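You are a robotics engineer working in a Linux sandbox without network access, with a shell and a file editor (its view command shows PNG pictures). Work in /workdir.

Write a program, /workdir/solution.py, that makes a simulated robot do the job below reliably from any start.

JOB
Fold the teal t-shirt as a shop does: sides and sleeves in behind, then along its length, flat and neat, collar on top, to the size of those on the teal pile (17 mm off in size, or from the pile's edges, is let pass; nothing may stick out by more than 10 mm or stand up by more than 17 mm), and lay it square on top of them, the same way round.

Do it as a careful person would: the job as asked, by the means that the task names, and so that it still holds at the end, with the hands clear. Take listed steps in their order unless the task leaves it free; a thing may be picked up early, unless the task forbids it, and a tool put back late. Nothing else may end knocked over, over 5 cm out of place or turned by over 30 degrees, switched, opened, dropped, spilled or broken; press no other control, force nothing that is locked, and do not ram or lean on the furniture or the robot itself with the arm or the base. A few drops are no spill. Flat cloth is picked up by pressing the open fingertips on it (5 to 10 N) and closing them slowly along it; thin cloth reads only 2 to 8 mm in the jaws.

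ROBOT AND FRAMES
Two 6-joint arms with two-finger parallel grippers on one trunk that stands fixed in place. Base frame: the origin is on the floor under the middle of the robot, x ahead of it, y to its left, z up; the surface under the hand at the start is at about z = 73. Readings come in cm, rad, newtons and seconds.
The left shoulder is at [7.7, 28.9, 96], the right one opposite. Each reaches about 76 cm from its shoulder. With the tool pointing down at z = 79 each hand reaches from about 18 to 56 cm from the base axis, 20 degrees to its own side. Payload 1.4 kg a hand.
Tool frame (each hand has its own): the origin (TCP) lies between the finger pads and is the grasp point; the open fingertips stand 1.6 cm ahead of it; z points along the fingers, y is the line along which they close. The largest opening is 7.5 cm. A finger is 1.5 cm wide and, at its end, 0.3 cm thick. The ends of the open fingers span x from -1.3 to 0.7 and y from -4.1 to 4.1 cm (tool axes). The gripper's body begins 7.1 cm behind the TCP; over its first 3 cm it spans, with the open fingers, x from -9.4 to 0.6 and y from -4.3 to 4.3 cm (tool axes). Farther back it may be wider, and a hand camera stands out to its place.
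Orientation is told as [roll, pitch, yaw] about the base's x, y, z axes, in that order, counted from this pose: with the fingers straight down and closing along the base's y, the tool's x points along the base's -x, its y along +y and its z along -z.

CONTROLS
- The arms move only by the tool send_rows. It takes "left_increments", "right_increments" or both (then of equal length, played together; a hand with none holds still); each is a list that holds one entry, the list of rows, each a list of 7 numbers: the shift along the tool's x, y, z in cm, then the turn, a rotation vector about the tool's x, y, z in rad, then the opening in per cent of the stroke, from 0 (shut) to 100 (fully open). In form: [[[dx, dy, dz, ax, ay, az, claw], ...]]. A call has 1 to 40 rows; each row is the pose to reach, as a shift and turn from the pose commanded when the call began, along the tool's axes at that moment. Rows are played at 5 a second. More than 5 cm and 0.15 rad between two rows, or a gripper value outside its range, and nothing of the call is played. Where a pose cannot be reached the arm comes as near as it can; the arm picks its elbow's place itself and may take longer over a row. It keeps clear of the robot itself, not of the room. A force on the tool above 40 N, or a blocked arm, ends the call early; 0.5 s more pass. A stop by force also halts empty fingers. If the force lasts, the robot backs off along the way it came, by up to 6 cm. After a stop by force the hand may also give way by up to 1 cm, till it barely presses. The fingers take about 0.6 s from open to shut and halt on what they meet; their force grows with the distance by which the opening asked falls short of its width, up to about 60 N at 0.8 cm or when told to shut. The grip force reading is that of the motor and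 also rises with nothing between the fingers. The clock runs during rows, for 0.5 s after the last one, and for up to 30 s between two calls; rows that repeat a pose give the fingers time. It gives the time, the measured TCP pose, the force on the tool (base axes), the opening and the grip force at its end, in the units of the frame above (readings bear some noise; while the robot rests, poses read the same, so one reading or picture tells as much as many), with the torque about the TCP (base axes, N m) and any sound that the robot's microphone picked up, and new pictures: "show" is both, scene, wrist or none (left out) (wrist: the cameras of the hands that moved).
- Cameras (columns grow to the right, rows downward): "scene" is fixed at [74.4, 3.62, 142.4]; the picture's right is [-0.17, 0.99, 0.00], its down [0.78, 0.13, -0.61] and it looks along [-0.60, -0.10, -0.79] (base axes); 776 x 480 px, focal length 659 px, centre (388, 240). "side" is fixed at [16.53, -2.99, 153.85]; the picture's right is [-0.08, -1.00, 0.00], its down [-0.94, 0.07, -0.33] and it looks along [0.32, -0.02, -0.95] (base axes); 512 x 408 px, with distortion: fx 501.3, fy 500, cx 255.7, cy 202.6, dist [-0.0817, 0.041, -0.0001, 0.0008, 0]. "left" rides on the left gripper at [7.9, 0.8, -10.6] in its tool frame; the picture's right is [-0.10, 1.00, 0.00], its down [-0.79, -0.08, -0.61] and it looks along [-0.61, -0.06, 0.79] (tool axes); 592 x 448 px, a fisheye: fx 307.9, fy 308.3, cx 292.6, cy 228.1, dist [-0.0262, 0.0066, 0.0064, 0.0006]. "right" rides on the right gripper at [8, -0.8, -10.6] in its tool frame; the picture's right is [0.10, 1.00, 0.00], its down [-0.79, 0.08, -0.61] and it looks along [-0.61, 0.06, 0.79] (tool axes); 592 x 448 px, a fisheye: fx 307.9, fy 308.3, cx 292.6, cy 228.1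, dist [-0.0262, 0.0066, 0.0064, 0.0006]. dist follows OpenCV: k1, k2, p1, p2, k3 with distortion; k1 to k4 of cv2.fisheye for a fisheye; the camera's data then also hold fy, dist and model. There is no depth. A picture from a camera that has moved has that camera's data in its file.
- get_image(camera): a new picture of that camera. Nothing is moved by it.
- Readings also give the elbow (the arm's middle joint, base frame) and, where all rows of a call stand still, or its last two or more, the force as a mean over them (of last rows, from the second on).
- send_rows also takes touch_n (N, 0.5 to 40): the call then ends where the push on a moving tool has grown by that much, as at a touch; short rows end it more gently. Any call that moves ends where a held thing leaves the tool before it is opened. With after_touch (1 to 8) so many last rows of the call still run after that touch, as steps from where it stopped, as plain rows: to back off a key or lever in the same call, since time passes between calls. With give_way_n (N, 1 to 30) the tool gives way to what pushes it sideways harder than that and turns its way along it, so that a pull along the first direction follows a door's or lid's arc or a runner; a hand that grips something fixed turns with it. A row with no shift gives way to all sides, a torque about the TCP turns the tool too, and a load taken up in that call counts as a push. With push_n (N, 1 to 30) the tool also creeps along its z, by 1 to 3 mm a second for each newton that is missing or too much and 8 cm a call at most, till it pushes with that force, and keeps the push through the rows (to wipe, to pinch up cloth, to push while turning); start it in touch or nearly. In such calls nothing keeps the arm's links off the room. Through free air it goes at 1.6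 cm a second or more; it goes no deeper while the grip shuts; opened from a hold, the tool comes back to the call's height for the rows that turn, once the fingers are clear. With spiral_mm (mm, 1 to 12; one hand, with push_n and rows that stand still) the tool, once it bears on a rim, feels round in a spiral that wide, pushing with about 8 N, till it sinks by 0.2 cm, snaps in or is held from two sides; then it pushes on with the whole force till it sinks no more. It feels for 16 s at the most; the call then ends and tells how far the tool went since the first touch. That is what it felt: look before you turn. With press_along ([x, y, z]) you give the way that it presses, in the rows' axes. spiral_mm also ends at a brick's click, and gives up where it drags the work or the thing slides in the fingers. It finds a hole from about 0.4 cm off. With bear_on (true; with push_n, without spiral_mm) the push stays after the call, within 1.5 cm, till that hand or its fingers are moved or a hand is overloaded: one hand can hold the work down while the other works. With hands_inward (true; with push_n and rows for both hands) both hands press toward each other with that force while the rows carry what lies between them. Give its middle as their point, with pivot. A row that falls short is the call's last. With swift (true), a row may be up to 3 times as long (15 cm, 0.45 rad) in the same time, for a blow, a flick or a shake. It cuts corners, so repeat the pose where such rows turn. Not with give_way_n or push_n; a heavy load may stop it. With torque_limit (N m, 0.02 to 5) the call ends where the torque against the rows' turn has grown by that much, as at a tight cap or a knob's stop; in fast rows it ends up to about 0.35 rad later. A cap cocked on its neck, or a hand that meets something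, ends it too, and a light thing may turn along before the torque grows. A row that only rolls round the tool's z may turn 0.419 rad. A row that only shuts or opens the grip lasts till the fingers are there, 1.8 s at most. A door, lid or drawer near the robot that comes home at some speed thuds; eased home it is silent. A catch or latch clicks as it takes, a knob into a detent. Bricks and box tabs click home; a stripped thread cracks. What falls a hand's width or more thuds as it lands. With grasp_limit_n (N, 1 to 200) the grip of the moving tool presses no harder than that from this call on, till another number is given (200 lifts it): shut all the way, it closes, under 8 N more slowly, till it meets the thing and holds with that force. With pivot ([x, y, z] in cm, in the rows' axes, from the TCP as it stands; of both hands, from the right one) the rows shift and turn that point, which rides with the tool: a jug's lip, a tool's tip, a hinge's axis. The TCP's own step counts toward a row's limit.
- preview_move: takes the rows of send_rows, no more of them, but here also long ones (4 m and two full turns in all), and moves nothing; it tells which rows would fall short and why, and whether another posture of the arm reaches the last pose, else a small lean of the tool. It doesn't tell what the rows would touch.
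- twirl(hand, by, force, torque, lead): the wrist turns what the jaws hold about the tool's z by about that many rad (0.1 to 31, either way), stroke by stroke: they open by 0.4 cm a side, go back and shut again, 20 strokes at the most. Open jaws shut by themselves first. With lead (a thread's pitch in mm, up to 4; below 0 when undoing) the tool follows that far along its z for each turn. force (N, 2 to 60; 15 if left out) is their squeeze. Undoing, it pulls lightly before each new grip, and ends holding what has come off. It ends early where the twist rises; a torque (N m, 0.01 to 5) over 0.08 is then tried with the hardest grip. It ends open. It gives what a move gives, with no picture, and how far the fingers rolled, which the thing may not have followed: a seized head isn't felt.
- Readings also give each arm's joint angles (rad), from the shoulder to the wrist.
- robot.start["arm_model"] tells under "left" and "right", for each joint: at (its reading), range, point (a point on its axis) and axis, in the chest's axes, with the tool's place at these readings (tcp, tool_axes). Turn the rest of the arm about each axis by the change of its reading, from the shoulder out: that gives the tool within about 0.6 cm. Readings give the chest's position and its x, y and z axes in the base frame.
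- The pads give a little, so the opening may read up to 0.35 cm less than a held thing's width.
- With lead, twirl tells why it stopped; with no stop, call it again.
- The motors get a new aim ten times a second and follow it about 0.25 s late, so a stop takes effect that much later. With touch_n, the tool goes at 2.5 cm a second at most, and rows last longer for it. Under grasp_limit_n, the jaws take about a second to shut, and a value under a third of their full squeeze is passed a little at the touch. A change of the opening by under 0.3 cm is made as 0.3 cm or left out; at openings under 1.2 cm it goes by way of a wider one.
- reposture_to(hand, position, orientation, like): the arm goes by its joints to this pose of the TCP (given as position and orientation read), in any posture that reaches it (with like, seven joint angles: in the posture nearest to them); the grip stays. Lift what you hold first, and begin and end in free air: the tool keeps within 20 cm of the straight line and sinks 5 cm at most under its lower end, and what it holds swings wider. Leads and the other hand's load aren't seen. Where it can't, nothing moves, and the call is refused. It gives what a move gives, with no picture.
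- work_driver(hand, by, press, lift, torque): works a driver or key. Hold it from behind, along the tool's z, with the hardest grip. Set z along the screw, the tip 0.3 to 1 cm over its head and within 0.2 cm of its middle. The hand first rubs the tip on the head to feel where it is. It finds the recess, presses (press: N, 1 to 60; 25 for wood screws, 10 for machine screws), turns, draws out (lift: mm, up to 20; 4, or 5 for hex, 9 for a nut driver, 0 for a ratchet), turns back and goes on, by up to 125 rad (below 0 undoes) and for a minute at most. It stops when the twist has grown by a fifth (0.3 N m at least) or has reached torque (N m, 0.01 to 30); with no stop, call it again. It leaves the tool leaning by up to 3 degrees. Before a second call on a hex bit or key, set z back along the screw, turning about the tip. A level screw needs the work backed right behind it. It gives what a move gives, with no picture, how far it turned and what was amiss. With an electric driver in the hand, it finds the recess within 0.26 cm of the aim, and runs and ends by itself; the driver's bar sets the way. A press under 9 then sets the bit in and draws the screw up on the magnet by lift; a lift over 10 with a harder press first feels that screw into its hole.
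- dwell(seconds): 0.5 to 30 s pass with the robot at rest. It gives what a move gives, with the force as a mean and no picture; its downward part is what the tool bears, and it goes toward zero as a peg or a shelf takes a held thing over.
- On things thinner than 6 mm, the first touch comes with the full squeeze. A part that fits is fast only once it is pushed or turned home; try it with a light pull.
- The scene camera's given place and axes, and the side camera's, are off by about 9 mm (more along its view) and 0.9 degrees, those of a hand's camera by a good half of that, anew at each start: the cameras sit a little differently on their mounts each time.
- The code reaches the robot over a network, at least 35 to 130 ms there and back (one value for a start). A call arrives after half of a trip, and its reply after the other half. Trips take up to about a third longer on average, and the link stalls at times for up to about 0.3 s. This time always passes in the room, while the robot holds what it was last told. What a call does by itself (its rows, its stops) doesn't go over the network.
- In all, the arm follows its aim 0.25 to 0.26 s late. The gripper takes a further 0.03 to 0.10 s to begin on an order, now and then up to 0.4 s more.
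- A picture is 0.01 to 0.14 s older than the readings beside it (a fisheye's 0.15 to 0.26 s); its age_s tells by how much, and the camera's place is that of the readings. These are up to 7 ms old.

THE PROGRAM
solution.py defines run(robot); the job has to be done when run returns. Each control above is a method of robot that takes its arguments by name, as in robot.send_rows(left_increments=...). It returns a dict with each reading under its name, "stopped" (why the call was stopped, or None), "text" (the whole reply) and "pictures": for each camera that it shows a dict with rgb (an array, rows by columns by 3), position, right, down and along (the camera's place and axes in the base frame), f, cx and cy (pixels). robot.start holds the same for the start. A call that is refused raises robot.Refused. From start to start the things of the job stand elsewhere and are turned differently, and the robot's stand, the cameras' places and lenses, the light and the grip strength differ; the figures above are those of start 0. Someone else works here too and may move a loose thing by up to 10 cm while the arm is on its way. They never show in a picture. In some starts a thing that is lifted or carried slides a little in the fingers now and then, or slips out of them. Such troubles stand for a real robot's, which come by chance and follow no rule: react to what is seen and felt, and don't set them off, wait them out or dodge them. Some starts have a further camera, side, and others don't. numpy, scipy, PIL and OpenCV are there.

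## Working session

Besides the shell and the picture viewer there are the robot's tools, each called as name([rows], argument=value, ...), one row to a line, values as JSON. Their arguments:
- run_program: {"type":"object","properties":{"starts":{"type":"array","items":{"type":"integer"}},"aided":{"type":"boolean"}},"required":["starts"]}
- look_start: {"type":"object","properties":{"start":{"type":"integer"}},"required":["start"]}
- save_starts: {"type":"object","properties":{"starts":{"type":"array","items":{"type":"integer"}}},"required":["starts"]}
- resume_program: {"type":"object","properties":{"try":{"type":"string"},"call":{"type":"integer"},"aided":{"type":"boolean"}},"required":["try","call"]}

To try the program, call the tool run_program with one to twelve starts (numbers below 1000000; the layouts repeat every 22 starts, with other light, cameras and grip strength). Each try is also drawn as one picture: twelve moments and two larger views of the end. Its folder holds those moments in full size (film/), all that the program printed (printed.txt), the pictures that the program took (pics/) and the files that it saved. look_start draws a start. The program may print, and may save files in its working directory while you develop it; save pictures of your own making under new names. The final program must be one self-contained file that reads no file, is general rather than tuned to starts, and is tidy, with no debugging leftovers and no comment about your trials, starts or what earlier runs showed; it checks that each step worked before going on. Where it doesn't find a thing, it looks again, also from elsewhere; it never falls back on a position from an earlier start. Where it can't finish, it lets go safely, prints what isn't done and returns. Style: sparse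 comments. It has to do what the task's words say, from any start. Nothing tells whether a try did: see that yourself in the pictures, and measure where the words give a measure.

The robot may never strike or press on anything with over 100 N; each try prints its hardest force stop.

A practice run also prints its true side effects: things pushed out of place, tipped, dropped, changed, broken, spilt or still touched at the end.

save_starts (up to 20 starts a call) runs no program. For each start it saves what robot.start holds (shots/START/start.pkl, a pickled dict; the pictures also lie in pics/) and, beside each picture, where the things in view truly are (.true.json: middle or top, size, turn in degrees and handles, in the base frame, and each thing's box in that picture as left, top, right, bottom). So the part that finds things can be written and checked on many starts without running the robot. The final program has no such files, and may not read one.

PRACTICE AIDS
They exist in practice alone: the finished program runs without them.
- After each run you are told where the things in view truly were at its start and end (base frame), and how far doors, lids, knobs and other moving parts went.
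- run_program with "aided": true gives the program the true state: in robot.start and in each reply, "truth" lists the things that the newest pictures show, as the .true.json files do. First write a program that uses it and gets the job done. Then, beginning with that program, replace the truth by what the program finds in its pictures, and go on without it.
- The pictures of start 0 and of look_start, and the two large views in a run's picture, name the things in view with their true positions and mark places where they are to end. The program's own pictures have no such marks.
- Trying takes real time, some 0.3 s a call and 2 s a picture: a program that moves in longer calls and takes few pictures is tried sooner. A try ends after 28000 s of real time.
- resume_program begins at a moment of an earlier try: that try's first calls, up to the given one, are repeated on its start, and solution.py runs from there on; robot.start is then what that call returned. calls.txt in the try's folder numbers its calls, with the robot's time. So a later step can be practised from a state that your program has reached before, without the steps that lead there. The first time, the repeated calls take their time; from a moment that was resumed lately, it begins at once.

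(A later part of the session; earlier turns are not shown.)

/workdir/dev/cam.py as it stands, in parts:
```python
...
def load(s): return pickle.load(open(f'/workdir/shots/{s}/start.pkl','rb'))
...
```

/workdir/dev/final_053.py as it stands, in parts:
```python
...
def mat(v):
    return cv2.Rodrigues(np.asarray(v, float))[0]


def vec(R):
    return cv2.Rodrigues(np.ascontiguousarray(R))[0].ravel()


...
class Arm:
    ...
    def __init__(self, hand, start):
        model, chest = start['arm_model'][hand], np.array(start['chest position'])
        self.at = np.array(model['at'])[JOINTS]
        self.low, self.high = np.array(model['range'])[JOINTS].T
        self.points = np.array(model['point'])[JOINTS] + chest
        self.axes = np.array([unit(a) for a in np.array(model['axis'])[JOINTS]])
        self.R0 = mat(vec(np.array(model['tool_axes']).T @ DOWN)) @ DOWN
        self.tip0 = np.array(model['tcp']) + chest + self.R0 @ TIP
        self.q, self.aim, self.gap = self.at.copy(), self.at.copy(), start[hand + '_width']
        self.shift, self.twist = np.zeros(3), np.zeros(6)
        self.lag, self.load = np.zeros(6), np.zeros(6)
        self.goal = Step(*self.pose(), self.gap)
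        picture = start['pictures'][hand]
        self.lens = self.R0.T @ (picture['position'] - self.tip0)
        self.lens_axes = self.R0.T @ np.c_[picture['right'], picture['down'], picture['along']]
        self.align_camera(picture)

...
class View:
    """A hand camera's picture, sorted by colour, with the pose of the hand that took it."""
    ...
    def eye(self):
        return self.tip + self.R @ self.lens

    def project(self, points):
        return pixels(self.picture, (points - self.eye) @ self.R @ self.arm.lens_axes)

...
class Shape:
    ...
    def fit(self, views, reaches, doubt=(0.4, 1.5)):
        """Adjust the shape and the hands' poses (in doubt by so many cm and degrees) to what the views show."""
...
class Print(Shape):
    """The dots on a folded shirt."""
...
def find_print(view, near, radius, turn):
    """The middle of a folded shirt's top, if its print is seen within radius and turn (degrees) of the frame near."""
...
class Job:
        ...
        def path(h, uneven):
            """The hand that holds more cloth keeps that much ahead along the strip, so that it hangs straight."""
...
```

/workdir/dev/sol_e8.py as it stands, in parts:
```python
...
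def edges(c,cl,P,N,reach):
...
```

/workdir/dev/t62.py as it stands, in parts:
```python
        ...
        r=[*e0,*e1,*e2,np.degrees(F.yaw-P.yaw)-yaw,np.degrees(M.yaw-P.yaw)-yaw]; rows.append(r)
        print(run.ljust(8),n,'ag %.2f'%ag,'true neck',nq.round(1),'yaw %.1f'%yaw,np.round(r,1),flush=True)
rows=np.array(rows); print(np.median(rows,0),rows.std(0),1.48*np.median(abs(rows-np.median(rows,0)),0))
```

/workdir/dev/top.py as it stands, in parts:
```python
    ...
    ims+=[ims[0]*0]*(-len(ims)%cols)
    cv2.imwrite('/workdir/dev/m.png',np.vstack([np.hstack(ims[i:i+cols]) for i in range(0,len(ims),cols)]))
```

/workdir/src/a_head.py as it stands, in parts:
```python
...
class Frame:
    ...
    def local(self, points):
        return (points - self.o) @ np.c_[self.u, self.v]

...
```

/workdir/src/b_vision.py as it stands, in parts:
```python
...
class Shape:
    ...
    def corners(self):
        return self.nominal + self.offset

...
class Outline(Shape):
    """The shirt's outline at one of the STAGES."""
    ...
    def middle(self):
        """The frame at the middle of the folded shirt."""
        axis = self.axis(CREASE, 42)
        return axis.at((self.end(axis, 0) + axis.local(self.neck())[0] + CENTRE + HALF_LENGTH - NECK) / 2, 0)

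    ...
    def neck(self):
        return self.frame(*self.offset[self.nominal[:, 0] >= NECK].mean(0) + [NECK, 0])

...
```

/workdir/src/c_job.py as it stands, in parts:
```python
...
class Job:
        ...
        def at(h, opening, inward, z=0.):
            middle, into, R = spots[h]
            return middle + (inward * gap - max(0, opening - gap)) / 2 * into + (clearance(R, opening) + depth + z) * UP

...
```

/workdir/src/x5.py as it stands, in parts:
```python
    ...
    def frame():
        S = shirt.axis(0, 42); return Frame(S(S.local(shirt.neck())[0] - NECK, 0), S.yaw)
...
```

run_program(starts=[589576,404064,263622,562605,231207,104821,201172,892018,891333,642459,183771,191753], aided=false)

```text
start 589576: the program ran to its end; ended at 216 s after 79 calls; force stops 0; side effects: none; picture: runs/053_start589576/film.png
truly, at the start (base frame, cm): teal t-shirt middle [51.7, -2.0, 73.2], its own corners (two of the hem, then the upper outer ends) [[30.6, -21.2, 73.2], [26.8, 11.9, 73.2], [60.3, 24.3, 73.3], [65.9, -25.8, 73.3]], the middle of its top edge [71.9, 0.2, 73.2], 100% lying open; folded teal t-shirt middle [37.5, 42.2, 76.1], turned -71.0 degrees; folded teal t-shirt middle [38.8, 42.1, 74.0], turned -73.0 degrees
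truly, at the end (base frame, cm): teal t-shirt middle [36.6, 41.9, 78.3], its own corners (two of the hem, then the upper outer ends) [[44.3, 46.9, 78.5], [45.4, 42.7, 78.0], [38.0, 46.0, 78.6], [36.3, 41.4, 77.6]], the middle of its top edge [47.3, 45.8, 77.3], 28% lying open; folded teal t-shirt middle [37.5, 42.2, 76.1], turned -71.0 degrees; folded teal t-shirt middle [38.8, 42.1, 74.0], turned -73.0 degrees
The shirt is folded and lies on the pile.

start 404064: the program ran to its end; ended at 254 s after 88 calls; force stops 0; side effects: none; picture: runs/053_start404064/film.png
truly, at the start (base frame, cm): teal t-shirt middle [53.3, 9.3, 73.2], its own corners (two of the hem, then the upper outer ends) [[29.0, -5.6, 73.2], [31.5, 27.6, 73.2], [66.7, 33.6, 73.3], [62.9, -16.8, 73.3]], the middle of its top edge [73.5, 7.7, 73.2], 100% lying open; folded teal t-shirt middle [50.8, 46.6, 76.1], turned -71.0 degrees; folded teal t-shirt middle [52.1, 46.5, 74.0], turned -73.0 degrees
truly, at the end (base frame, cm): teal t-shirt middle [49.4, 45.6, 78.4], its own corners (two of the hem, then the upper outer ends) [[56.0, 50.8, 78.4], [57.9, 47.1, 77.9], [51.1, 44.4, 77.6], [46.4, 48.6, 78.1]], the middle of its top edge [60.4, 49.6, 77.5], 28% lying open; folded teal t-shirt middle [50.8, 46.6, 76.1], turned -71.0 degrees; folded teal t-shirt middle [52.1, 46.5, 74.0], turned -73.0 degrees
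The shirt is folded and lies on the pile.

start 263622: the program ran to its end; ended at 272 s after 104 calls; force stops 0; side effects: none; picture: runs/053_start263622/film.png
truly, at the start (base frame, cm): teal t-shirt middle [42.9, 5.2, 73.2], its own corners (two of the hem, then the upper outer ends) [[17.8, -8.3, 73.2], [22.1, 24.7, 73.2], [57.5, 28.8, 73.3], [51.0, -21.3, 73.3]], the middle of its top edge [63.0, 2.6, 73.2], 100% lying open; folded teal t-shirt middle [43.5, 47.5, 76.1], turned -119.0 degrees; folded teal t-shirt middle [43.8, 46.8, 74.0], turned -122.0 degrees
truly, at the end (base frame, cm): teal t-shirt middle [40.1, 47.8, 77.9], its own corners (two of the hem, then the upper outer ends) [[48.8, 45.7, 77.8], [46.5, 39.9, 78.5], [43.2, 49.5, 78.3], [41.2, 46.8, 77.7]], the middle of its top edge [49.6, 41.9, 77.3], 28% lying open; folded teal t-shirt middle [45.7, 47.5, 76.1], turned -130.0 degrees; folded teal t-shirt middle [44.2, 46.9, 74.0], turned -124.0 degrees
Not done: the shirt lies on the pile, but an edge is 24 mm off

start 562605: the program ran to its end; ended at 227 s after 79 calls; force stops 0; side effects: none; picture: runs/053_start562605/film.png
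truly, at the start (base frame, cm): teal t-shirt middle [51.2, -4.0, 73.2], its own corners (two of the hem, then the upper outer ends) [[29.2, -22.1, 73.2], [27.0, 11.2, 73.2], [61.0, 22.0, 73.3], [64.3, -28.4, 73.3]], the middle of its top edge [71.4, -2.7, 73.2], 100% lying open; folded teal t-shirt middle [45.2, 46.9, 76.1], turned -111.0 degrees; folded teal t-shirt middle [45.8, 46.2, 74.0], turned -113.0 degrees
truly, at the end (base frame, cm): teal t-shirt middle [43.4, 47.2, 78.4], its own corners (two of the hem, then the upper outer ends) [[52.3, 44.4, 78.5], [51.4, 42.5, 79.0], [44.8, 48.5, 78.5], [42.4, 47.9, 77.7]], the middle of its top edge [52.8, 42.6, 77.3], 27% lying open; folded teal t-shirt middle [45.2, 47.0, 76.1], turned -110.0 degrees; folded teal t-shirt middle [45.8, 46.2, 74.0], turned -113.0 degrees
The shirt is folded and lies on the pile.

start 231207: the program ran to its end; ended at 284 s after 105 calls; force stops 0; side effects: none; picture: runs/053_start231207/film.png
truly, at the start (base frame, cm): teal t-shirt middle [47.3, 10.7, 73.2], its own corners (two of the hem, then the upper outer ends) [[24.4, -6.3, 73.2], [23.9, 27.0, 73.2], [58.4, 36.1, 73.3], [59.2, -14.3, 73.3]], the middle of its top edge [67.6, 11.0, 73.2], 100% lying open; folded teal t-shirt middle [30.8, 44.9, 76.1], turned -85.0 degrees; folded teal t-shirt middle [32.2, 44.5, 74.0], turned -88.0 degrees
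truly, at the end (base frame, cm): teal t-shirt middle [29.4, 45.5, 78.3], its own corners (two of the hem, then the upper outer ends) [[37.3, 49.3, 78.0], [38.0, 45.0, 78.0], [31.3, 45.1, 77.7], [30.9, 48.5, 78.1]], the middle of its top edge [40.9, 46.1, 77.3], 29% lying open; folded teal t-shirt middle [30.8, 45.0, 76.1], turned -85.0 degrees; folded teal t-shirt middle [32.2, 44.5, 74.0], turned -88.0 degrees
The shirt is folded and lies on the pile.

start 104821: the program ran to its end; ended at 225 s after 86 calls; force stops 0; side effects: none; picture: runs/053_start104821/film.png
truly, at the start (base frame, cm): teal t-shirt middle [46.5, 0.6, 73.2], its own corners (two of the hem, then the upper outer ends) [[25.5, -18.7, 73.2], [21.5, 14.4, 73.2], [54.9, 27.0, 73.3], [60.9, -23.1, 73.3]], the middle of its top edge [66.6, 3.0, 73.2], 100% lying open; folded teal t-shirt middle [44.0, 42.0, 76.1], turned -63.0 degrees; folded teal t-shirt middle [45.2, 41.4, 74.0], turned -65.0 degrees
truly, at the end (base frame, cm): teal t-shirt middle [42.6, 41.5, 78.3], its own corners (two of the hem, then the upper outer ends) [[48.0, 48.3, 77.8], [51.3, 44.5, 78.7], [42.8, 44.1, 78.7], [43.1, 44.0, 77.6]], the middle of its top edge [53.4, 45.3, 77.5], 29% lying open; folded teal t-shirt middle [43.9, 42.0, 76.1], turned -62.0 degrees; folded teal t-shirt middle [45.2, 41.4, 74.0], turned -65.0 degrees
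The shirt is folded and lies on the pile.

start 201172: the program ran to its end; ended at 217 s after 82 calls; force stops 0; side effects: none; picture: runs/053_start201172/film.png
truly, at the start (base frame, cm): teal t-shirt middle [43.4, 9.3, 73.2], its own corners (two of the hem, then the upper outer ends) [[17.3, -2.2, 73.2], [24.2, 30.3, 73.2], [59.8, 31.6, 73.3], [49.4, -17.8, 73.3]], the middle of its top edge [63.2, 5.1, 73.2], 100% lying open
truly, at the end (base frame, cm): teal t-shirt middle [39.2, 60.0, 78.4], its own corners (two of the hem, then the upper outer ends) [[46.8, 62.8, 78.8], [48.1, 62.0, 78.6], [40.5, 64.9, 79.3], [38.3, 59.0, 77.7]], the middle of its top edge [50.1, 63.7, 77.3], 27% lying open
The shirt is folded and lies on the pile.

start 892018: the program ran to its end; ended at 245 s after 96 calls; force stops 0; side effects: none; picture: runs/053_start892018/film.png
truly, at the start (base frame, cm): teal t-shirt middle [50.6, 0.9, 73.2], its own corners (two of the hem, then the upper outer ends) [[25.8, -13.2, 73.2], [29.3, 19.9, 73.2], [64.7, 24.8, 73.3], [59.4, -25.4, 73.3]], the middle of its top edge [70.8, -1.2, 73.2], 100% lying open; folded teal t-shirt middle [46.9, 41.3, 76.1], turned -78.0 degrees; folded teal t-shirt middle [48.3, 41.4, 74.0], turned -80.0 degrees
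truly, at the end (base frame, cm): teal t-shirt middle [45.5, 40.5, 78.3], its own corners (two of the hem, then the upper outer ends) [[53.1, 42.8, 78.0], [55.7, 37.4, 78.1], [46.8, 45.2, 79.3], [42.5, 42.1, 78.1]], the middle of its top edge [56.7, 44.4, 77.3], 31% lying open; folded teal t-shirt middle [46.9, 41.3, 76.1], turned -78.0 degrees; folded teal t-shirt middle [48.3, 41.4, 74.0], turned -80.0 degrees
The shirt is folded and lies on the pile.

start 891333: the program ran to its end; ended at 210 s after 76 calls; force stops 0; side effects: none; picture: runs/053_start891333/film.png
truly, at the start (base frame, cm): teal t-shirt middle [46.7, -8.5, 73.2], its own corners (two of the hem, then the upper outer ends) [[31.1, -32.4, 73.2], [19.0, -1.4, 73.2], [48.2, 19.2, 73.3], [66.5, -27.8, 73.3]], the middle of its top edge [65.6, -1.1, 73.2], 100% lying open; folded teal t-shirt middle [32.0, 32.0, 76.1], turned -82.0 degrees; folded teal t-shirt middle [33.3, 31.8, 74.0], turned -85.0 degrees
truly, at the end (base frame, cm): teal t-shirt middle [31.1, 32.3, 78.4], its own corners (two of the hem, then the upper outer ends) [[38.8, 35.7, 78.2], [38.2, 32.7, 78.0], [34.3, 36.9, 79.1], [30.4, 33.3, 78.1]], the middle of its top edge [42.8, 33.9, 77.3], 28% lying open; folded teal t-shirt middle [32.0, 32.0, 76.1], turned -82.0 degrees; folded teal t-shirt middle [33.3, 31.8, 74.0], turned -85.0 degrees
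The shirt is folded and lies on the pile.

start 642459: the program ran to its end; ended at 255 s after 95 calls; force stops 0; side effects: none; picture: runs/053_start642459/film.png
truly, at the start (base frame, cm): teal t-shirt middle [43.4, -6.4, 73.2], its own corners (two of the hem, then the upper outer ends) [[19.3, -21.6, 73.2], [21.3, 11.6, 73.2], [56.5, 18.0, 73.3], [53.3, -32.3, 73.3]], the middle of its top edge [63.7, -7.7, 73.2], 100% lying open; folded teal t-shirt middle [49.0, 42.5, 76.1], turned -81.0 degrees; folded teal t-shirt middle [50.4, 42.5, 74.0], turned -84.0 degrees
truly, at the end (base frame, cm): teal t-shirt middle [47.8, 42.2, 78.2], its own corners (two of the hem, then the upper outer ends) [[53.9, 44.3, 78.0], [56.2, 41.1, 78.1], [49.4, 43.7, 79.2], [51.2, 45.6, 78.1]], the middle of its top edge [59.8, 43.8, 77.3], 32% lying open; folded teal t-shirt middle [49.0, 42.5, 76.1], turned -80.0 degrees; folded teal t-shirt middle [50.4, 42.5, 74.0], turned -84.0 degrees
The shirt is folded and lies on the pile.

start 183771: the program ran to its end; ended at 226 s after 78 calls; force stops 0; side effects: none; picture: runs/053_start183771/film.png
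truly, at the start (base frame, cm): teal t-shirt middle [51.7, 5.4, 73.2], its own corners (two of the hem, then the upper outer ends) [[29.1, -11.9, 73.2], [28.1, 21.4, 73.2], [62.4, 31.0, 73.3], [63.9, -19.5, 73.3]], the middle of its top edge [72.0, 6.0, 73.2], 100% lying open
truly, at the end (base frame, cm): teal t-shirt middle [45.9, 46.3, 78.3], its own corners (two of the hem, then the upper outer ends) [[52.7, 42.5, 78.3], [52.0, 40.5, 78.5], [47.2, 43.4, 78.1], [47.5, 49.9, 78.1]], the middle of its top edge [55.6, 39.4, 77.3], 31% lying open; folded teal t-shirt middle [46.9, 45.0, 76.1], turned -119.0 degrees; folded teal t-shirt middle [47.2, 44.2, 74.0], turned -122.0 degrees
The shirt is folded and lies on the pile.

start 191753: the program ran to its end; ended at 225 s after 77 calls; force stops 0; side effects: none; picture: runs/053_start191753/film.png
truly, at the start (base frame, cm): teal t-shirt middle [52.8, -10.3, 73.2], its own corners (two of the hem, then the upper outer ends) [[25.7, -19.2, 73.2], [35.7, 12.6, 73.2], [71.3, 10.3, 73.3], [56.1, -37.8, 73.3]], the middle of its top edge [72.1, -16.4, 73.2], 100% lying open
truly, at the end (base frame, cm): teal t-shirt middle [46.3, 39.1, 78.4], its own corners (two of the hem, then the upper outer ends) [[54.5, 39.8, 78.3], [54.3, 37.7, 78.3], [49.5, 43.9, 79.2], [42.9, 45.5, 78.3]], the middle of its top edge [57.9, 39.3, 77.3], 27% lying open; folded teal t-shirt middle [47.7, 38.9, 76.1], turned -85.0 degrees; folded teal t-shirt middle [49.0, 38.4, 74.0], turned -88.0 degrees
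The shirt is folded and lies on the pile.
```

```bash
cd /workdir; md5sum solution.py; cat runs/053_start263622/calls.txt | tail -55 | tr '\n' ';'; ls runs/053_start263622/pics | grep png | tr '\n' ' '; cat runs/053_start263622/printed.txt; ls runs/053_start263622
```

```text
fd63eab10d2373d8c91e74010651f424  solution.py
50 146.4 s send_rows;51 149.6 s send_rows;52 151.8 s send_rows;53 154.5 s send_rows;54 157.4 s send_rows;55 159.4 s send_rows;56 161.2 s send_rows;57 162.7 s send_rows;58 166.5 s send_rows;59 170.3 s send_rows;60 173.3 s send_rows;61 176.2 s send_rows;62 178.0 s send_rows;63 180.2 s send_rows;64 183.0 s send_rows;65 184.9 s send_rows;66 186.7 s send_rows;67 187.7 s send_rows;68 189.3 s send_rows;69 192.3 s send_rows;70 195.0 s send_rows;71 196.8 s send_rows;72 199.0 s send_rows;73 201.6 s send_rows;74 203.7 s send_rows;75 205.7 s send_rows;76 206.7 s send_rows;77 208.5 s send_rows;78 211.5 s send_rows;79 214.1 s send_rows;80 216.0 s send_rows;81 218.1 s send_rows;82 220.7 s send_rows;83 223.1 s send_rows;84 224.8 s send_rows;85 225.8 s send_rows;86 227.6 s send_rows;87 230.6 s send_rows;88 232.6 s send_rows;89 235.8 s send_rows;90 237.0 s send_rows;91 240.2 s send_rows;92 242.0 s send_rows;93 245.3 s send_rows;94 247.1 s send_rows;95 250.3 s send_rows;96 251.5 s send_rows;97 254.7 s send_rows;98 256.6 s send_rows;99 259.8 s send_rows;100 262.4 s send_rows;101 264.2 s send_rows;102 266.7 s send_rows;103 269.1 s send_rows;104 271.6 s send_rows;000_left.png 000_right.png 000_scene.png 000_side.png 001_left.png 002_left.png 002_right.png 006_left.png 006_right.png 008_left.png 008_right.png 019_left.png 019_right.png 021_left.png 021_right.png 033_left.png 033_right.png 039_left.png 039_right.png 040_left.png 040_right.png 050_left.png 050_right.png 056_left.png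 056_right.png 057_left.png 067_left.png 068_left.png 069_left.png 072_left.png 073_left.png 085_left.png 086_left.png 095_left.png 097_left.png 106_left.png 107_left.png 131_left.png 132_left.png 135_left.png 135_right.png Not done: the shirt lies on the pile, but an edge is 24 mm off
calls.txt
film
film.png
pics
printed.txt
solution.py
```

View /workdir/runs/053_start263622/film.png

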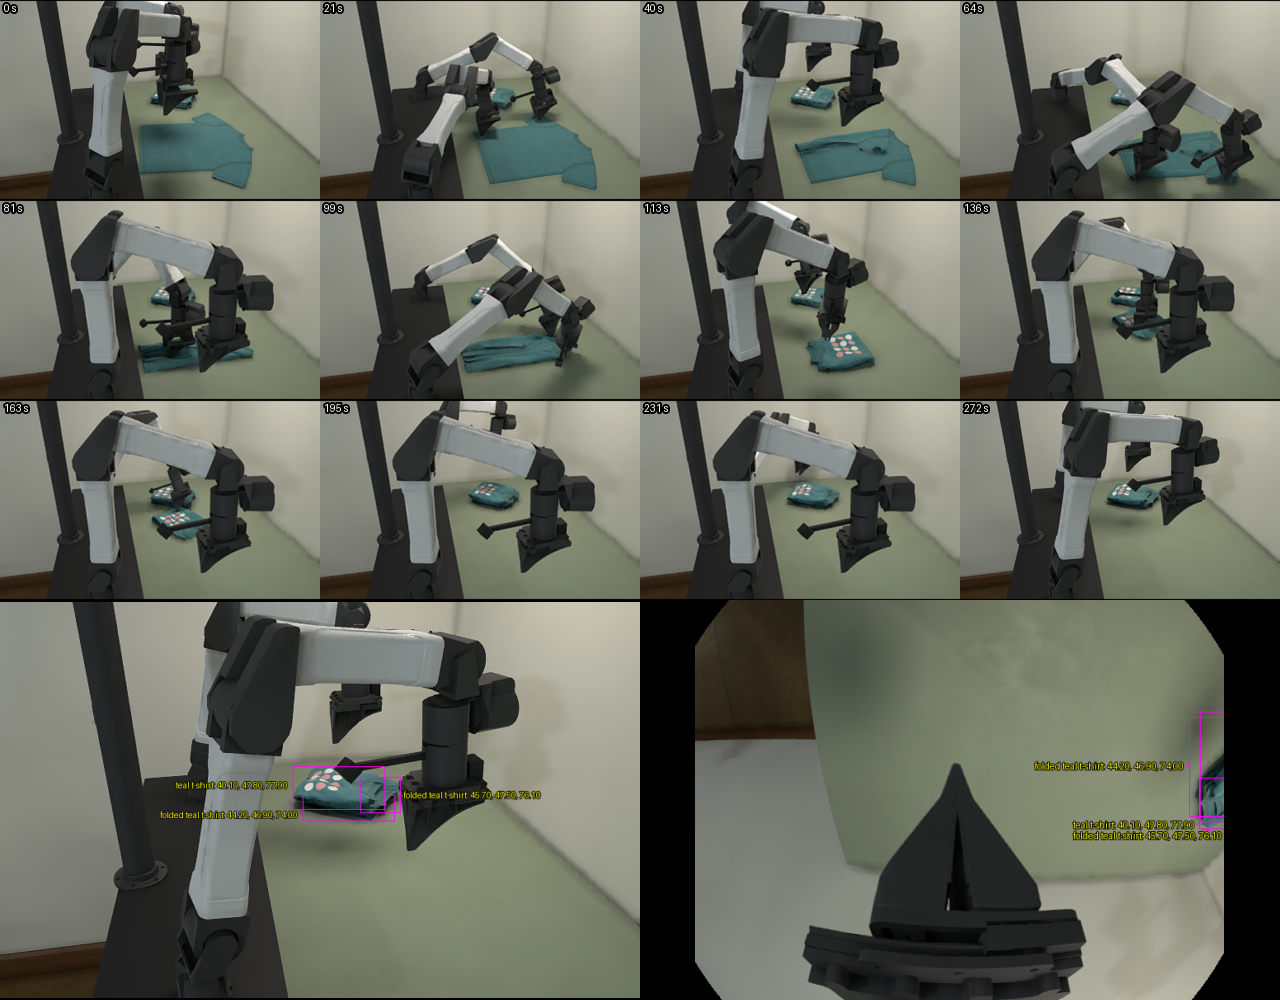

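```bash
cd /workdir && cat > dev/up.py <<'E'
import sys,glob,cv2,numpy as np
# up.py cols width run names...
cols,w=int(sys.argv[1]),int(sys.argv[2]); d=glob.glob(f'/workdir/runs/{sys.argv[3][:3]}_start{sys.argv[3][4:]}')[0]; ims=[]
for n in sys.argv[4].split(','):
    f=glob.glob(f'{d}/pics/{n}*.png') or glob.glob(f'{d}/film/{n[1:]}_*.png'); im=cv2.imread(sorted(f)[0])
    if 'pics' in f[0]: im=im[::-1,::-1].copy()
    im=cv2.resize(im,(w,w*448//592),interpolation=cv2.INTER_CUBIC); cv2.putText(im,n,(4,16),0,0.6,(0,255,255),1); ims.append(im)
ims+=[ims[0]*0]*(-len(ims)%cols); cv2.imwrite('/workdir/dev/m.png',np.vstack([np.hstack(ims[i:i+cols]) for i in range(0,len(ims),cols)]))
E
python3 dev/up.py 3 560 053_263622 067,068,069,072,073,086,097,107,132
```

```text
(no output)
```

View /workdir/dev/m.png

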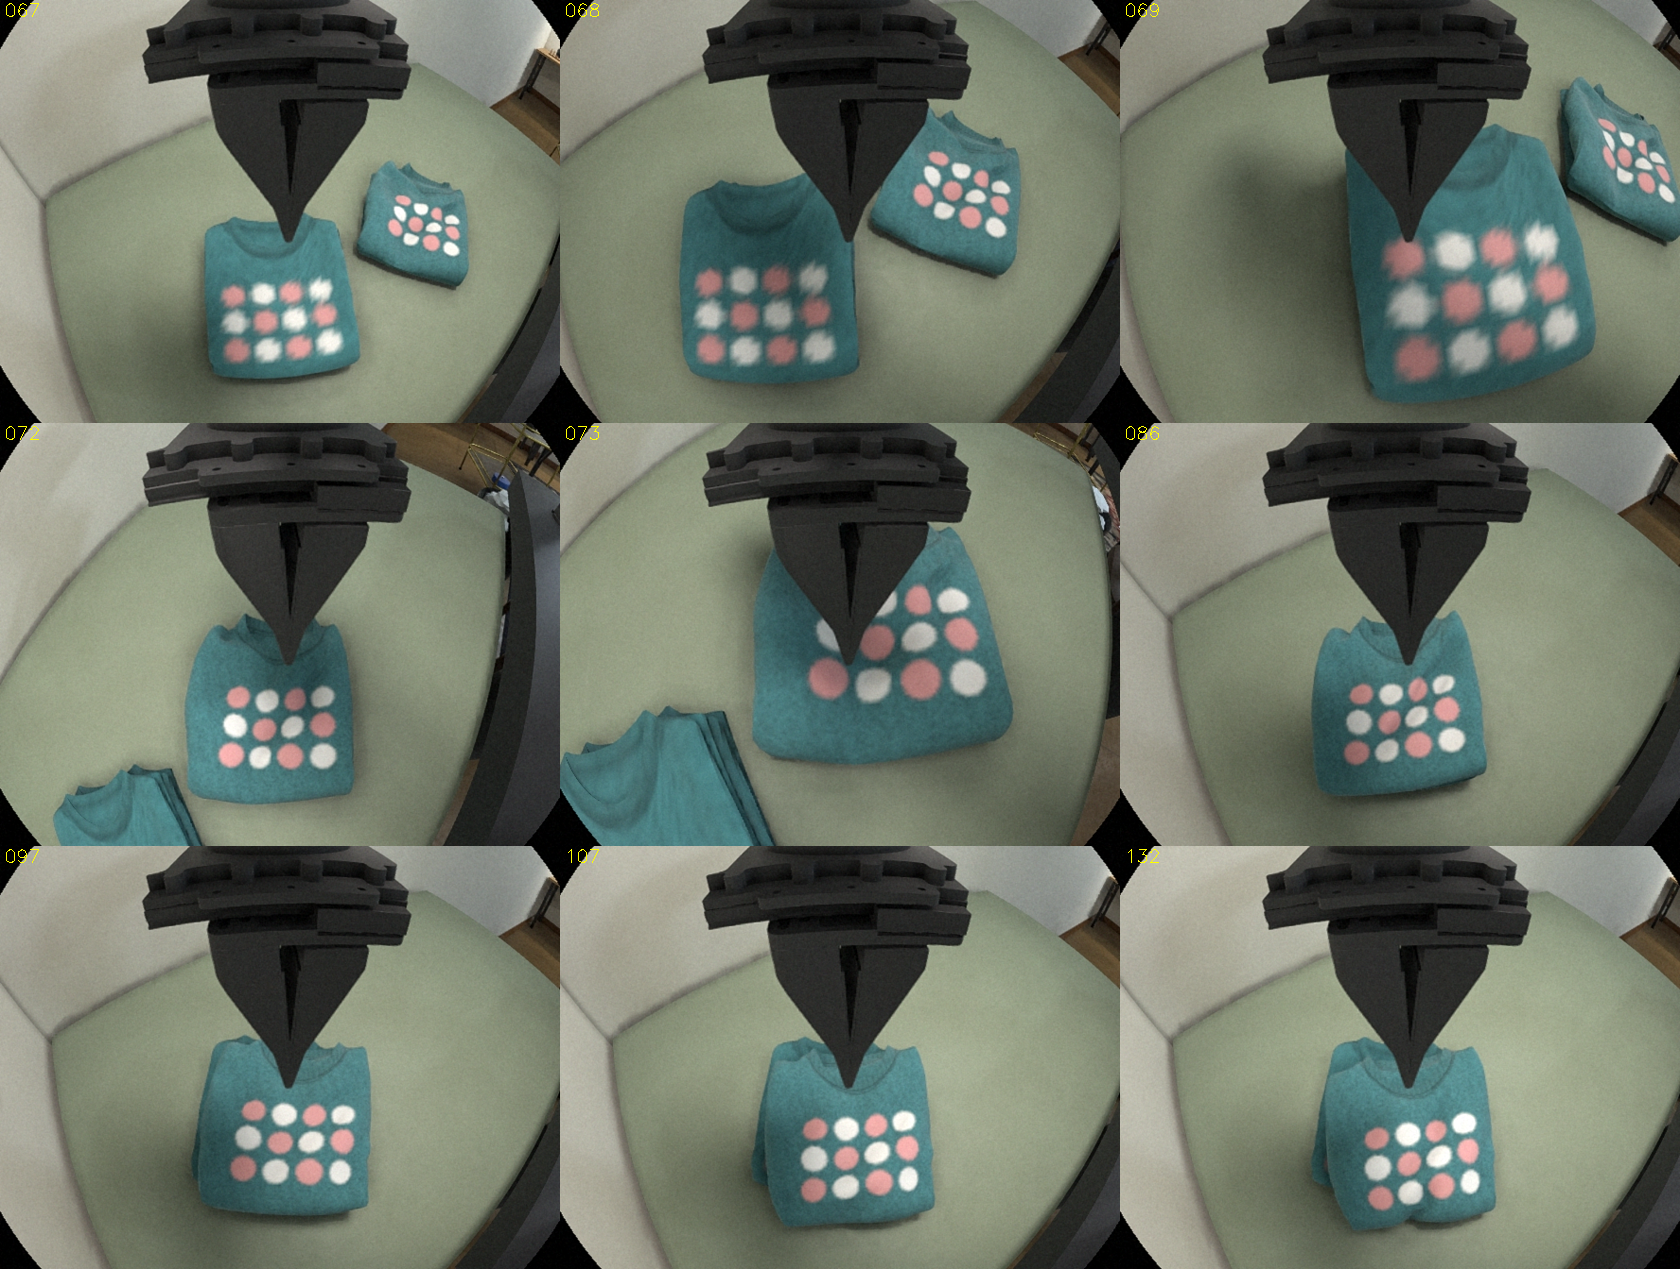

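```bash
cd /workdir && cat > dev/un.py <<'E'
# offline measuring of unaided tries from their pictures and the reported end truth
import sys,os,glob,json,re,importlib.util,numpy as np,cv2
spec=importlib.util.spec_from_file_location('F','/workdir/dev/final_053.py'); F=importlib.util.module_from_spec(spec); spec.loader.exec_module(F)
from types import SimpleNamespace as NS
np.set_printoptions(precision=1,suppress=True,linewidth=200)
Frame,rad=F.Frame,F.rad
PILES={0:(43.7,36.8,-18),1:(47.7,38.8,5),2:(35.9,41.8,0),3:(32,32,8),4:(40.1,60.3,18),5:(46.9,44.9,-29),6:(46.9,41.3,12),7:(48.6,40.3,18),8:(38.9,30.3,7),9:(30.8,44.9,5),10:(40.6,59.8,2),11:(53.2,46.5,15),12:(50.8,46.6,19),13:(44,42,27),14:(46.2,39.7,-7),15:(49,42.5,9),16:(34.5,35.8,0),17:(41.5,55.5,-21),18:(43.5,47.5,-29),19:(34,49.2,31),20:(37.5,42.2,19),21:(45.2,46.9,-21)}
def view(f,fix=None):
    p=json.load(open(f[:-4]+'.json')); p['rgb']=cv2.imread(f)[...,::-1].copy()
    R=np.c_[p['right'],p['down'],p['along']]; R=F.mat(F.vec(R)); e=np.array(p['position'],float)
    if fix is not None: e=e+fix[0]; R=fix[1]@R
    lens=np.array([0,0,-15.]); arm=NS(q=np.zeros(6),pose=lambda:(e-R@lens,R),lens=lens,lens_axes=np.eye(3))
    v=F.View(p,arm); v.name=os.path.basename(f)[:3]; v.e0,v.R0=e,R; return v
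def ortho(view,Fr,ur,vr,z=0,k=12):
    U,V=np.meshgrid(np.arange(ur[1],ur[0],-1/k),np.arange(vr[1],vr[0],-1/k),indexing='ij'); q=view.project(Fr(U,V,z)).astype(np.float32)
    im=cv2.remap(view.picture['rgb'],q[...,0],q[...,1],cv2.INTER_CUBIC)[...,::-1]
    return np.clip(im*(170/np.percentile(view.picture['rgb'],90)),0,255).astype(np.uint8).copy(), (lambda u,v:(int((vr[1]-v)*k),int((ur[1]-u)*k)))
def sheet(ims,cols,name='m.png'):
    ims=list(ims)+[ims[0]*0]*(-len(ims)%cols); cv2.imwrite('/workdir/dev/'+name,np.vstack([np.hstack(ims[i:i+cols]) for i in range(0,len(ims),cols)]))
def overviews(d):
    """survey overview and all later pictures from the same place, plus the correction that the true pile gives"""
    n=int(d.split('start')[1]); x,y,a=PILES[n%22]; Q=Frame((x,y,77.2),rad(a))
    fs=[f for f in sorted(glob.glob(d+'/pics/*_left.png')) if not os.path.exists(f.replace('left','right'))]
    pos=np.array([json.load(open(f[:-4]+'.json'))['position'] for f in fs]); same=[i for i in range(2,len(fs)) if np.linalg.norm(pos[i]-pos[-1])<1.8]
    v=view(fs[same[0]]); fr=F.find_print(v,Q,8,15); pr=F.Print(fr).fit([v],(12,8,4,2),(0.3,2.)); fr=pr.frame
    T=F.mat((Q.yaw-fr.yaw)*F.UP); eye=Q.o+T@(v.eye-fr.o); fix=(eye-v.e0,T@v.R@v.R0.T)
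    return Q,fix,[fs[i] for i in same],[fs[i-1] for i in same]
E
cat > dev/t72.py <<'E'
exec(open('/workdir/dev/un.py').read())
ims=[]
for r in sys.argv[1].split(','):
  for d in sorted(glob.glob(f'/workdir/runs/{r[:3]}_start{r[4:] or "*"}')):
    Q,fix,fs,_=overviews(d)
    for f in fs:
        v=view(f,fix); im,g=ortho(v,Q,(-18,18),(-16,16),0.,12); cv2.rectangle(im,g(11.45,9.45),g(-11.45,-9.45),(0,255,255),1); cv2.putText(im,d[-8:]+' '+v.name,(4,14),0,0.5,(0,255,255),1); ims.append(im)
sheet(ims,int(sys.argv[2]))
E
python3 dev/t72.py 053_263622 3
```

```text
(no output)
```

View /workdir/dev/m.png

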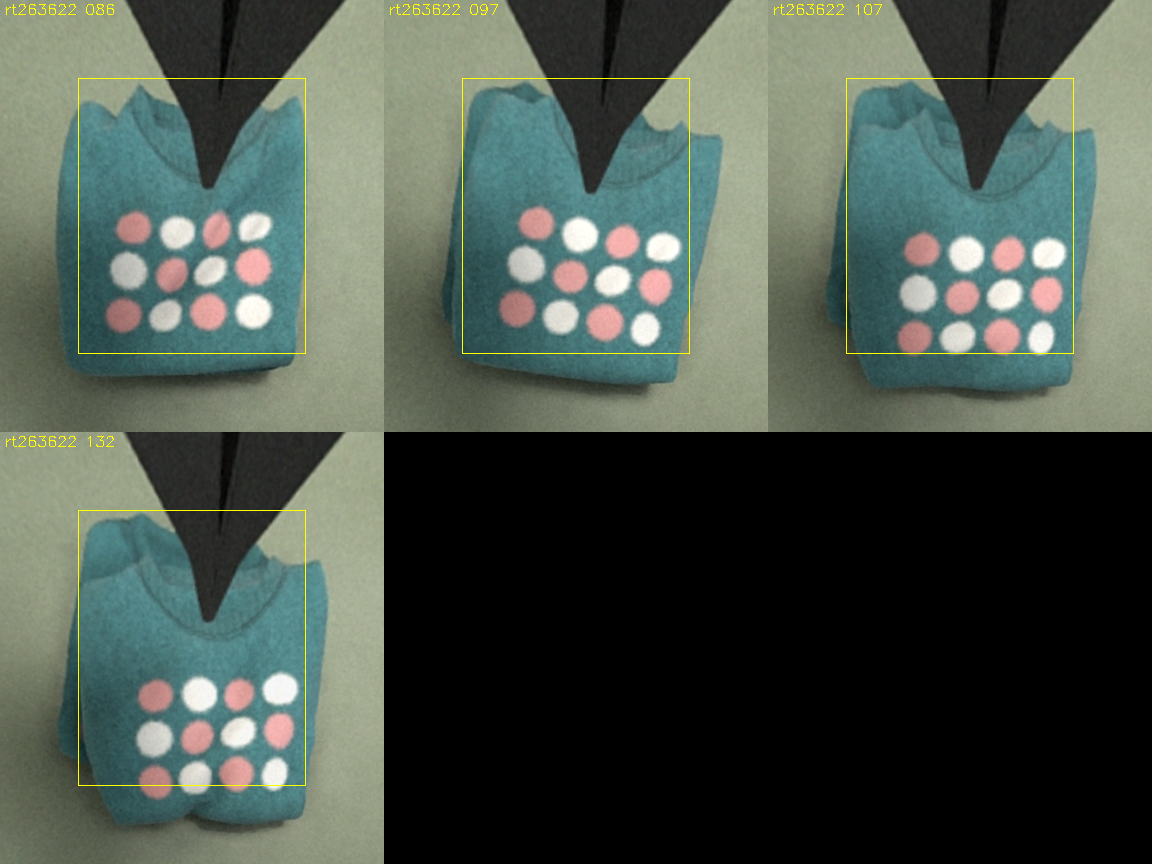

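```bash
cd /workdir && python3 - <<'E'
p='dev/un.py'; s=open(p).read()
i=s.index("    pos=np.array"); j=s.index("    v=view(fs[same[0]])")
s=s[:i]+"""    k=[int(os.path.basename(f)[:3]) for f in fs]; pos=np.array([json.load(open(f[:-4]+'.json'))['position'] for f in fs])
    i0=[i for i in range(2,len(k)-2) if k[i+2]-k[i]<=4][0]
    same=[i0]+[i for i in range(i0+5,len(fs)) if np.linalg.norm(pos[i]-pos[-1])<1.8]
"""+s[j:]
open(p,'w').write(s)
E
python3 dev/t72.py 053_263622 3
```

```text
(no output)
```

View /workdir/dev/m.png

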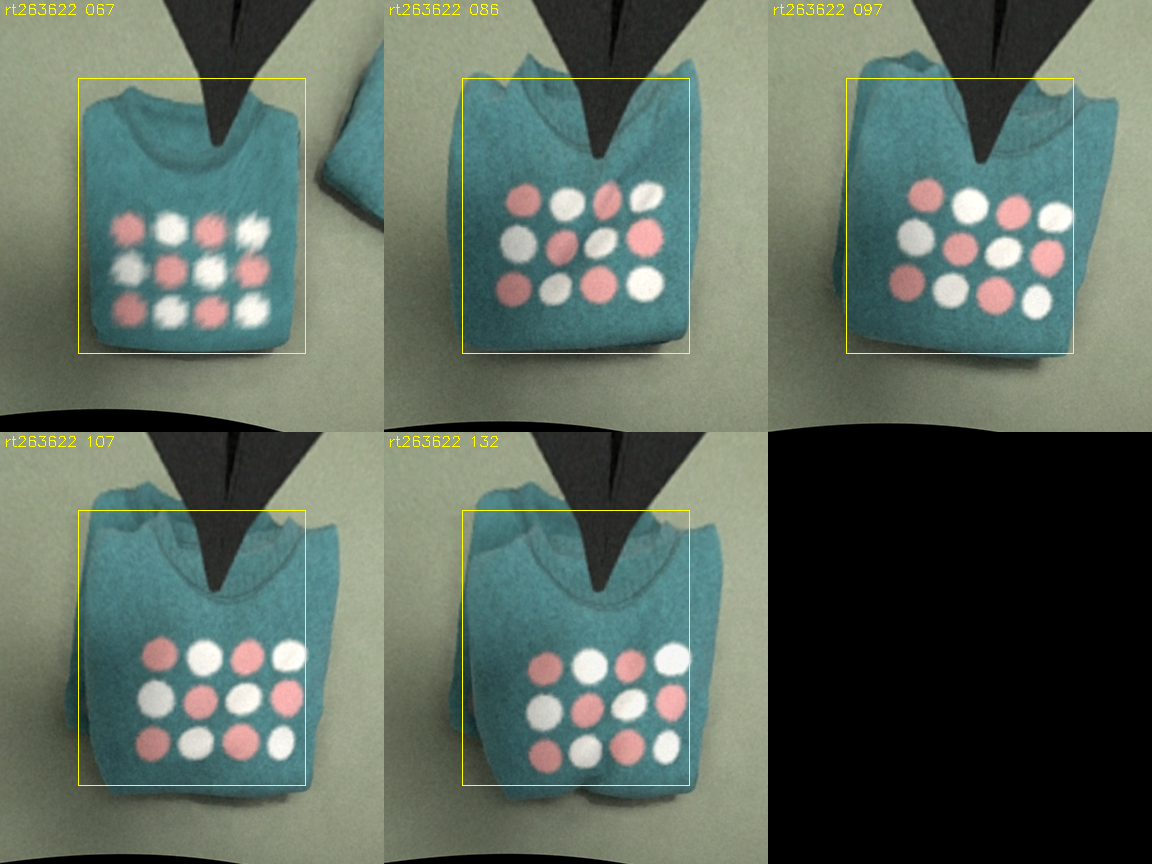

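```bash
cd /workdir && cat > dev/end053.txt <<'E'
589576 36.6 41.9 47.3 45.8 37.5 42.2 -71
404064 49.4 45.6 60.4 49.6 50.8 46.6 -71
263622 40.1 47.8 49.6 41.9 45.7 47.5 -130
562605 43.4 47.2 52.8 42.6 45.2 47.0 -110
231207 29.4 45.5 40.9 46.1 30.8 45.0 -85
104821 42.6 41.5 53.4 45.3 43.9 42.0 -62
201172 39.2 60.0 50.1 63.7 40.1 60.3 -72
892018 45.5 40.5 56.7 44.4 46.9 41.3 -78
891333 31.1 32.3 42.8 33.9 32.0 32.0 -82
642459 47.8 42.2 59.8 43.8 49.0 42.5 -80
183771 45.9 46.3 55.6 39.4 46.9 45.0 -119
191753 46.3 39.1 57.9 39.3 47.7 38.9 -85
E
cat > dev/t73.py <<'E'
exec(open('/workdir/dev/un.py').read())
from scipy.ndimage import gaussian_filter1d,median_filter
def heights(views,Fr,zs,k=6,win=5.):
    U,V=np.meshgrid(np.arange(17,-17,-1/k),np.arange(15,-15,-1/k),indexing='ij'); G=lambda a,s:cv2.GaussianBlur(a,(0,0),s)
    gs=[np.log(v.picture['rgb'].astype(np.float32).sum(2)+10) for v in views]; sc=[]
    for z in zs:
        o=[]
        for v,g in zip(views,gs):
            q=v.project(Fr(U,V,z)).astype(np.float32); a=cv2.remap(G(g,0.7),q[...,0],q[...,1],cv2.INTER_LINEAR); a=a-G(a,2.5); o.append(a/np.sqrt(G(a*a,2.5)+2e-5))
        sc.append(G(o[0]*o[1],win))
    sc=gaussian_filter1d(np.array(sc),1,axis=0); return median_filter(np.array(zs)[sc.argmax(0)],5),sc.max(0)
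ims=[]; run=sys.argv[1]
for l in open(f'/workdir/dev/end{run}.txt'):
    n,*x=l.split(); x=list(map(float,x)); d=f'/workdir/runs/{run}_start{n}'
    Q,fix,fs,prev=overviews(d); E=Frame((x[4],x[5],77.2),rad(x[6]+90)); com,neck=E.local(np.array([*x[:2],0])),E.local(np.array([*x[2:4],0]))
    v=view(fs[-1],fix); top=F.find_print(v,Q.at(0,0,3),14,45)
    s=F.Outline('packet',top.at(-F.CENTRE,0,-3)).fit([v],(30,15,8,4,3),(0.01,0.03)); M=s.middle(); C=E.local(s.frame(*s.corners.T)); L=M.local(s.frame(*s.corners.T))
    print(n,'tugs',len(fs)-3,'true com',com,'neck',neck,'| seen neck',E.local(s.neck()),'yaw %.1f'%np.degrees(M.yaw-E.yaw),'edges(near,right,far,left)',np.r_[-C.min(0),C.max(0)]-[11.45,9.45]*2,'size',np.ptp(L,axis=0))
    im,g=ortho(v,E,(-16,16),(-14,14),1.,12); cv2.rectangle(im,g(11.45,9.45),g(-11.45,-9.45),(0,255,255),1); cv2.putText(im,n,(4,14),0,0.5,(0,255,255),1)
    cv2.polylines(im,[np.array([g(*c) for c in C])],True,(255,0,255),1); cv2.circle(im,g(*com),3,(0,0,255),-1); cv2.circle(im,g(*neck),3,(0,0,255),-1); ims.append(im)
sheet(ims,4)
E
python3 dev/t73.py 053
```

```text
589576 tugs 0 true com [-0.9  0. ] neck [10.4  0.2] | seen neck [10.9  0.5] yaw 1.8 edges(near,right,far,left) [-0.3  0.1  1.3  0.9] size [23.8 20.1]
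404064 tugs 1 true com [-1.6 -0.5] neck [10.1 -0.3] | seen neck [10.8 -0.3] yaw -1.0 edges(near,right,far,left) [0.8 1.1 1.2 0. ] size [25.1 20. ]
263622 tugs 2 true com [-4.5 -3.4] neck [ 6.6 -1.8] | seen neck [ 7.4 -0.7] yaw 11.3 edges(near,right,far,left) [ 3.6  3.5 -1.4 -1.1] size [23.2 21.8]
562605 tugs 0 true com [-1.8 -0.4] neck [ 8.6 -1.5] | seen neck [ 9.5 -1.3] yaw -5.1 edges(near,right,far,left) [ 0.8  1.2  0.1 -0.4] size [23.2 18.9]
231207 tugs 1 true com [-1.4  0.6] neck [10.2  0.2] | seen neck [9.5 0.1] yaw -0.6 edges(near,right,far,left) [ 0.4  0.3 -0.3  1.1] size [23.2 20.3]
104821 tugs 1 true com [-1.4  0.2] neck [ 9.9 -1.5] | seen neck [11.6 -0.2] yaw 0.3 edges(near,right,far,left) [0.1 0.8 1.8 1. ] size [24.7 20.8]
201172 tugs 0 true com [-0.9 -0. ] neck [10.6  0.1] | seen neck [10.4 -0.1] yaw -1.9 edges(near,right,far,left) [ 0.7 -0.   0.7  0. ] size [24.4 18.8]
892018 tugs 2 true com [-1.5 -0.5] neck [10.2  1. ] | seen neck [10.2  0.6] yaw 5.9 edges(near,right,far,left) [0.6 1.2 1.  0.8] size [23.7 21.1]
891333 tugs 0 true com [-0.8  0.4] neck [11.   0.4] | seen neck [10.8  1.1] yaw -0.7 edges(near,right,far,left) [-0.2 -0.4  1.2  0.6] size [24.  19.2]
642459 tugs 2 true com [-1.2 -0.1] neck [10.9 -0.6] | seen neck [10.7 -0.4] yaw -0.9 edges(near,right,far,left) [0.8 1.2 0.9 1.3] size [24.6 21.3]
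183771 tugs 0 true com [-1.5  0.7] neck [10.3 -0.7] | seen neck [10.2 -0.6] yaw -3.8 edges(near,right,far,left) [0.8 0.9 0.3 1.4] size [24.3 20.9]
191753 tugs 0 true com [-1.4  0.3] neck [10.2 -0.5] | seen neck [10.6 -0.2] yaw -1.7 edges(near,right,far,left) [ 0.1 -0.4  0.7 -0.1] size [24.1 18.4]
```

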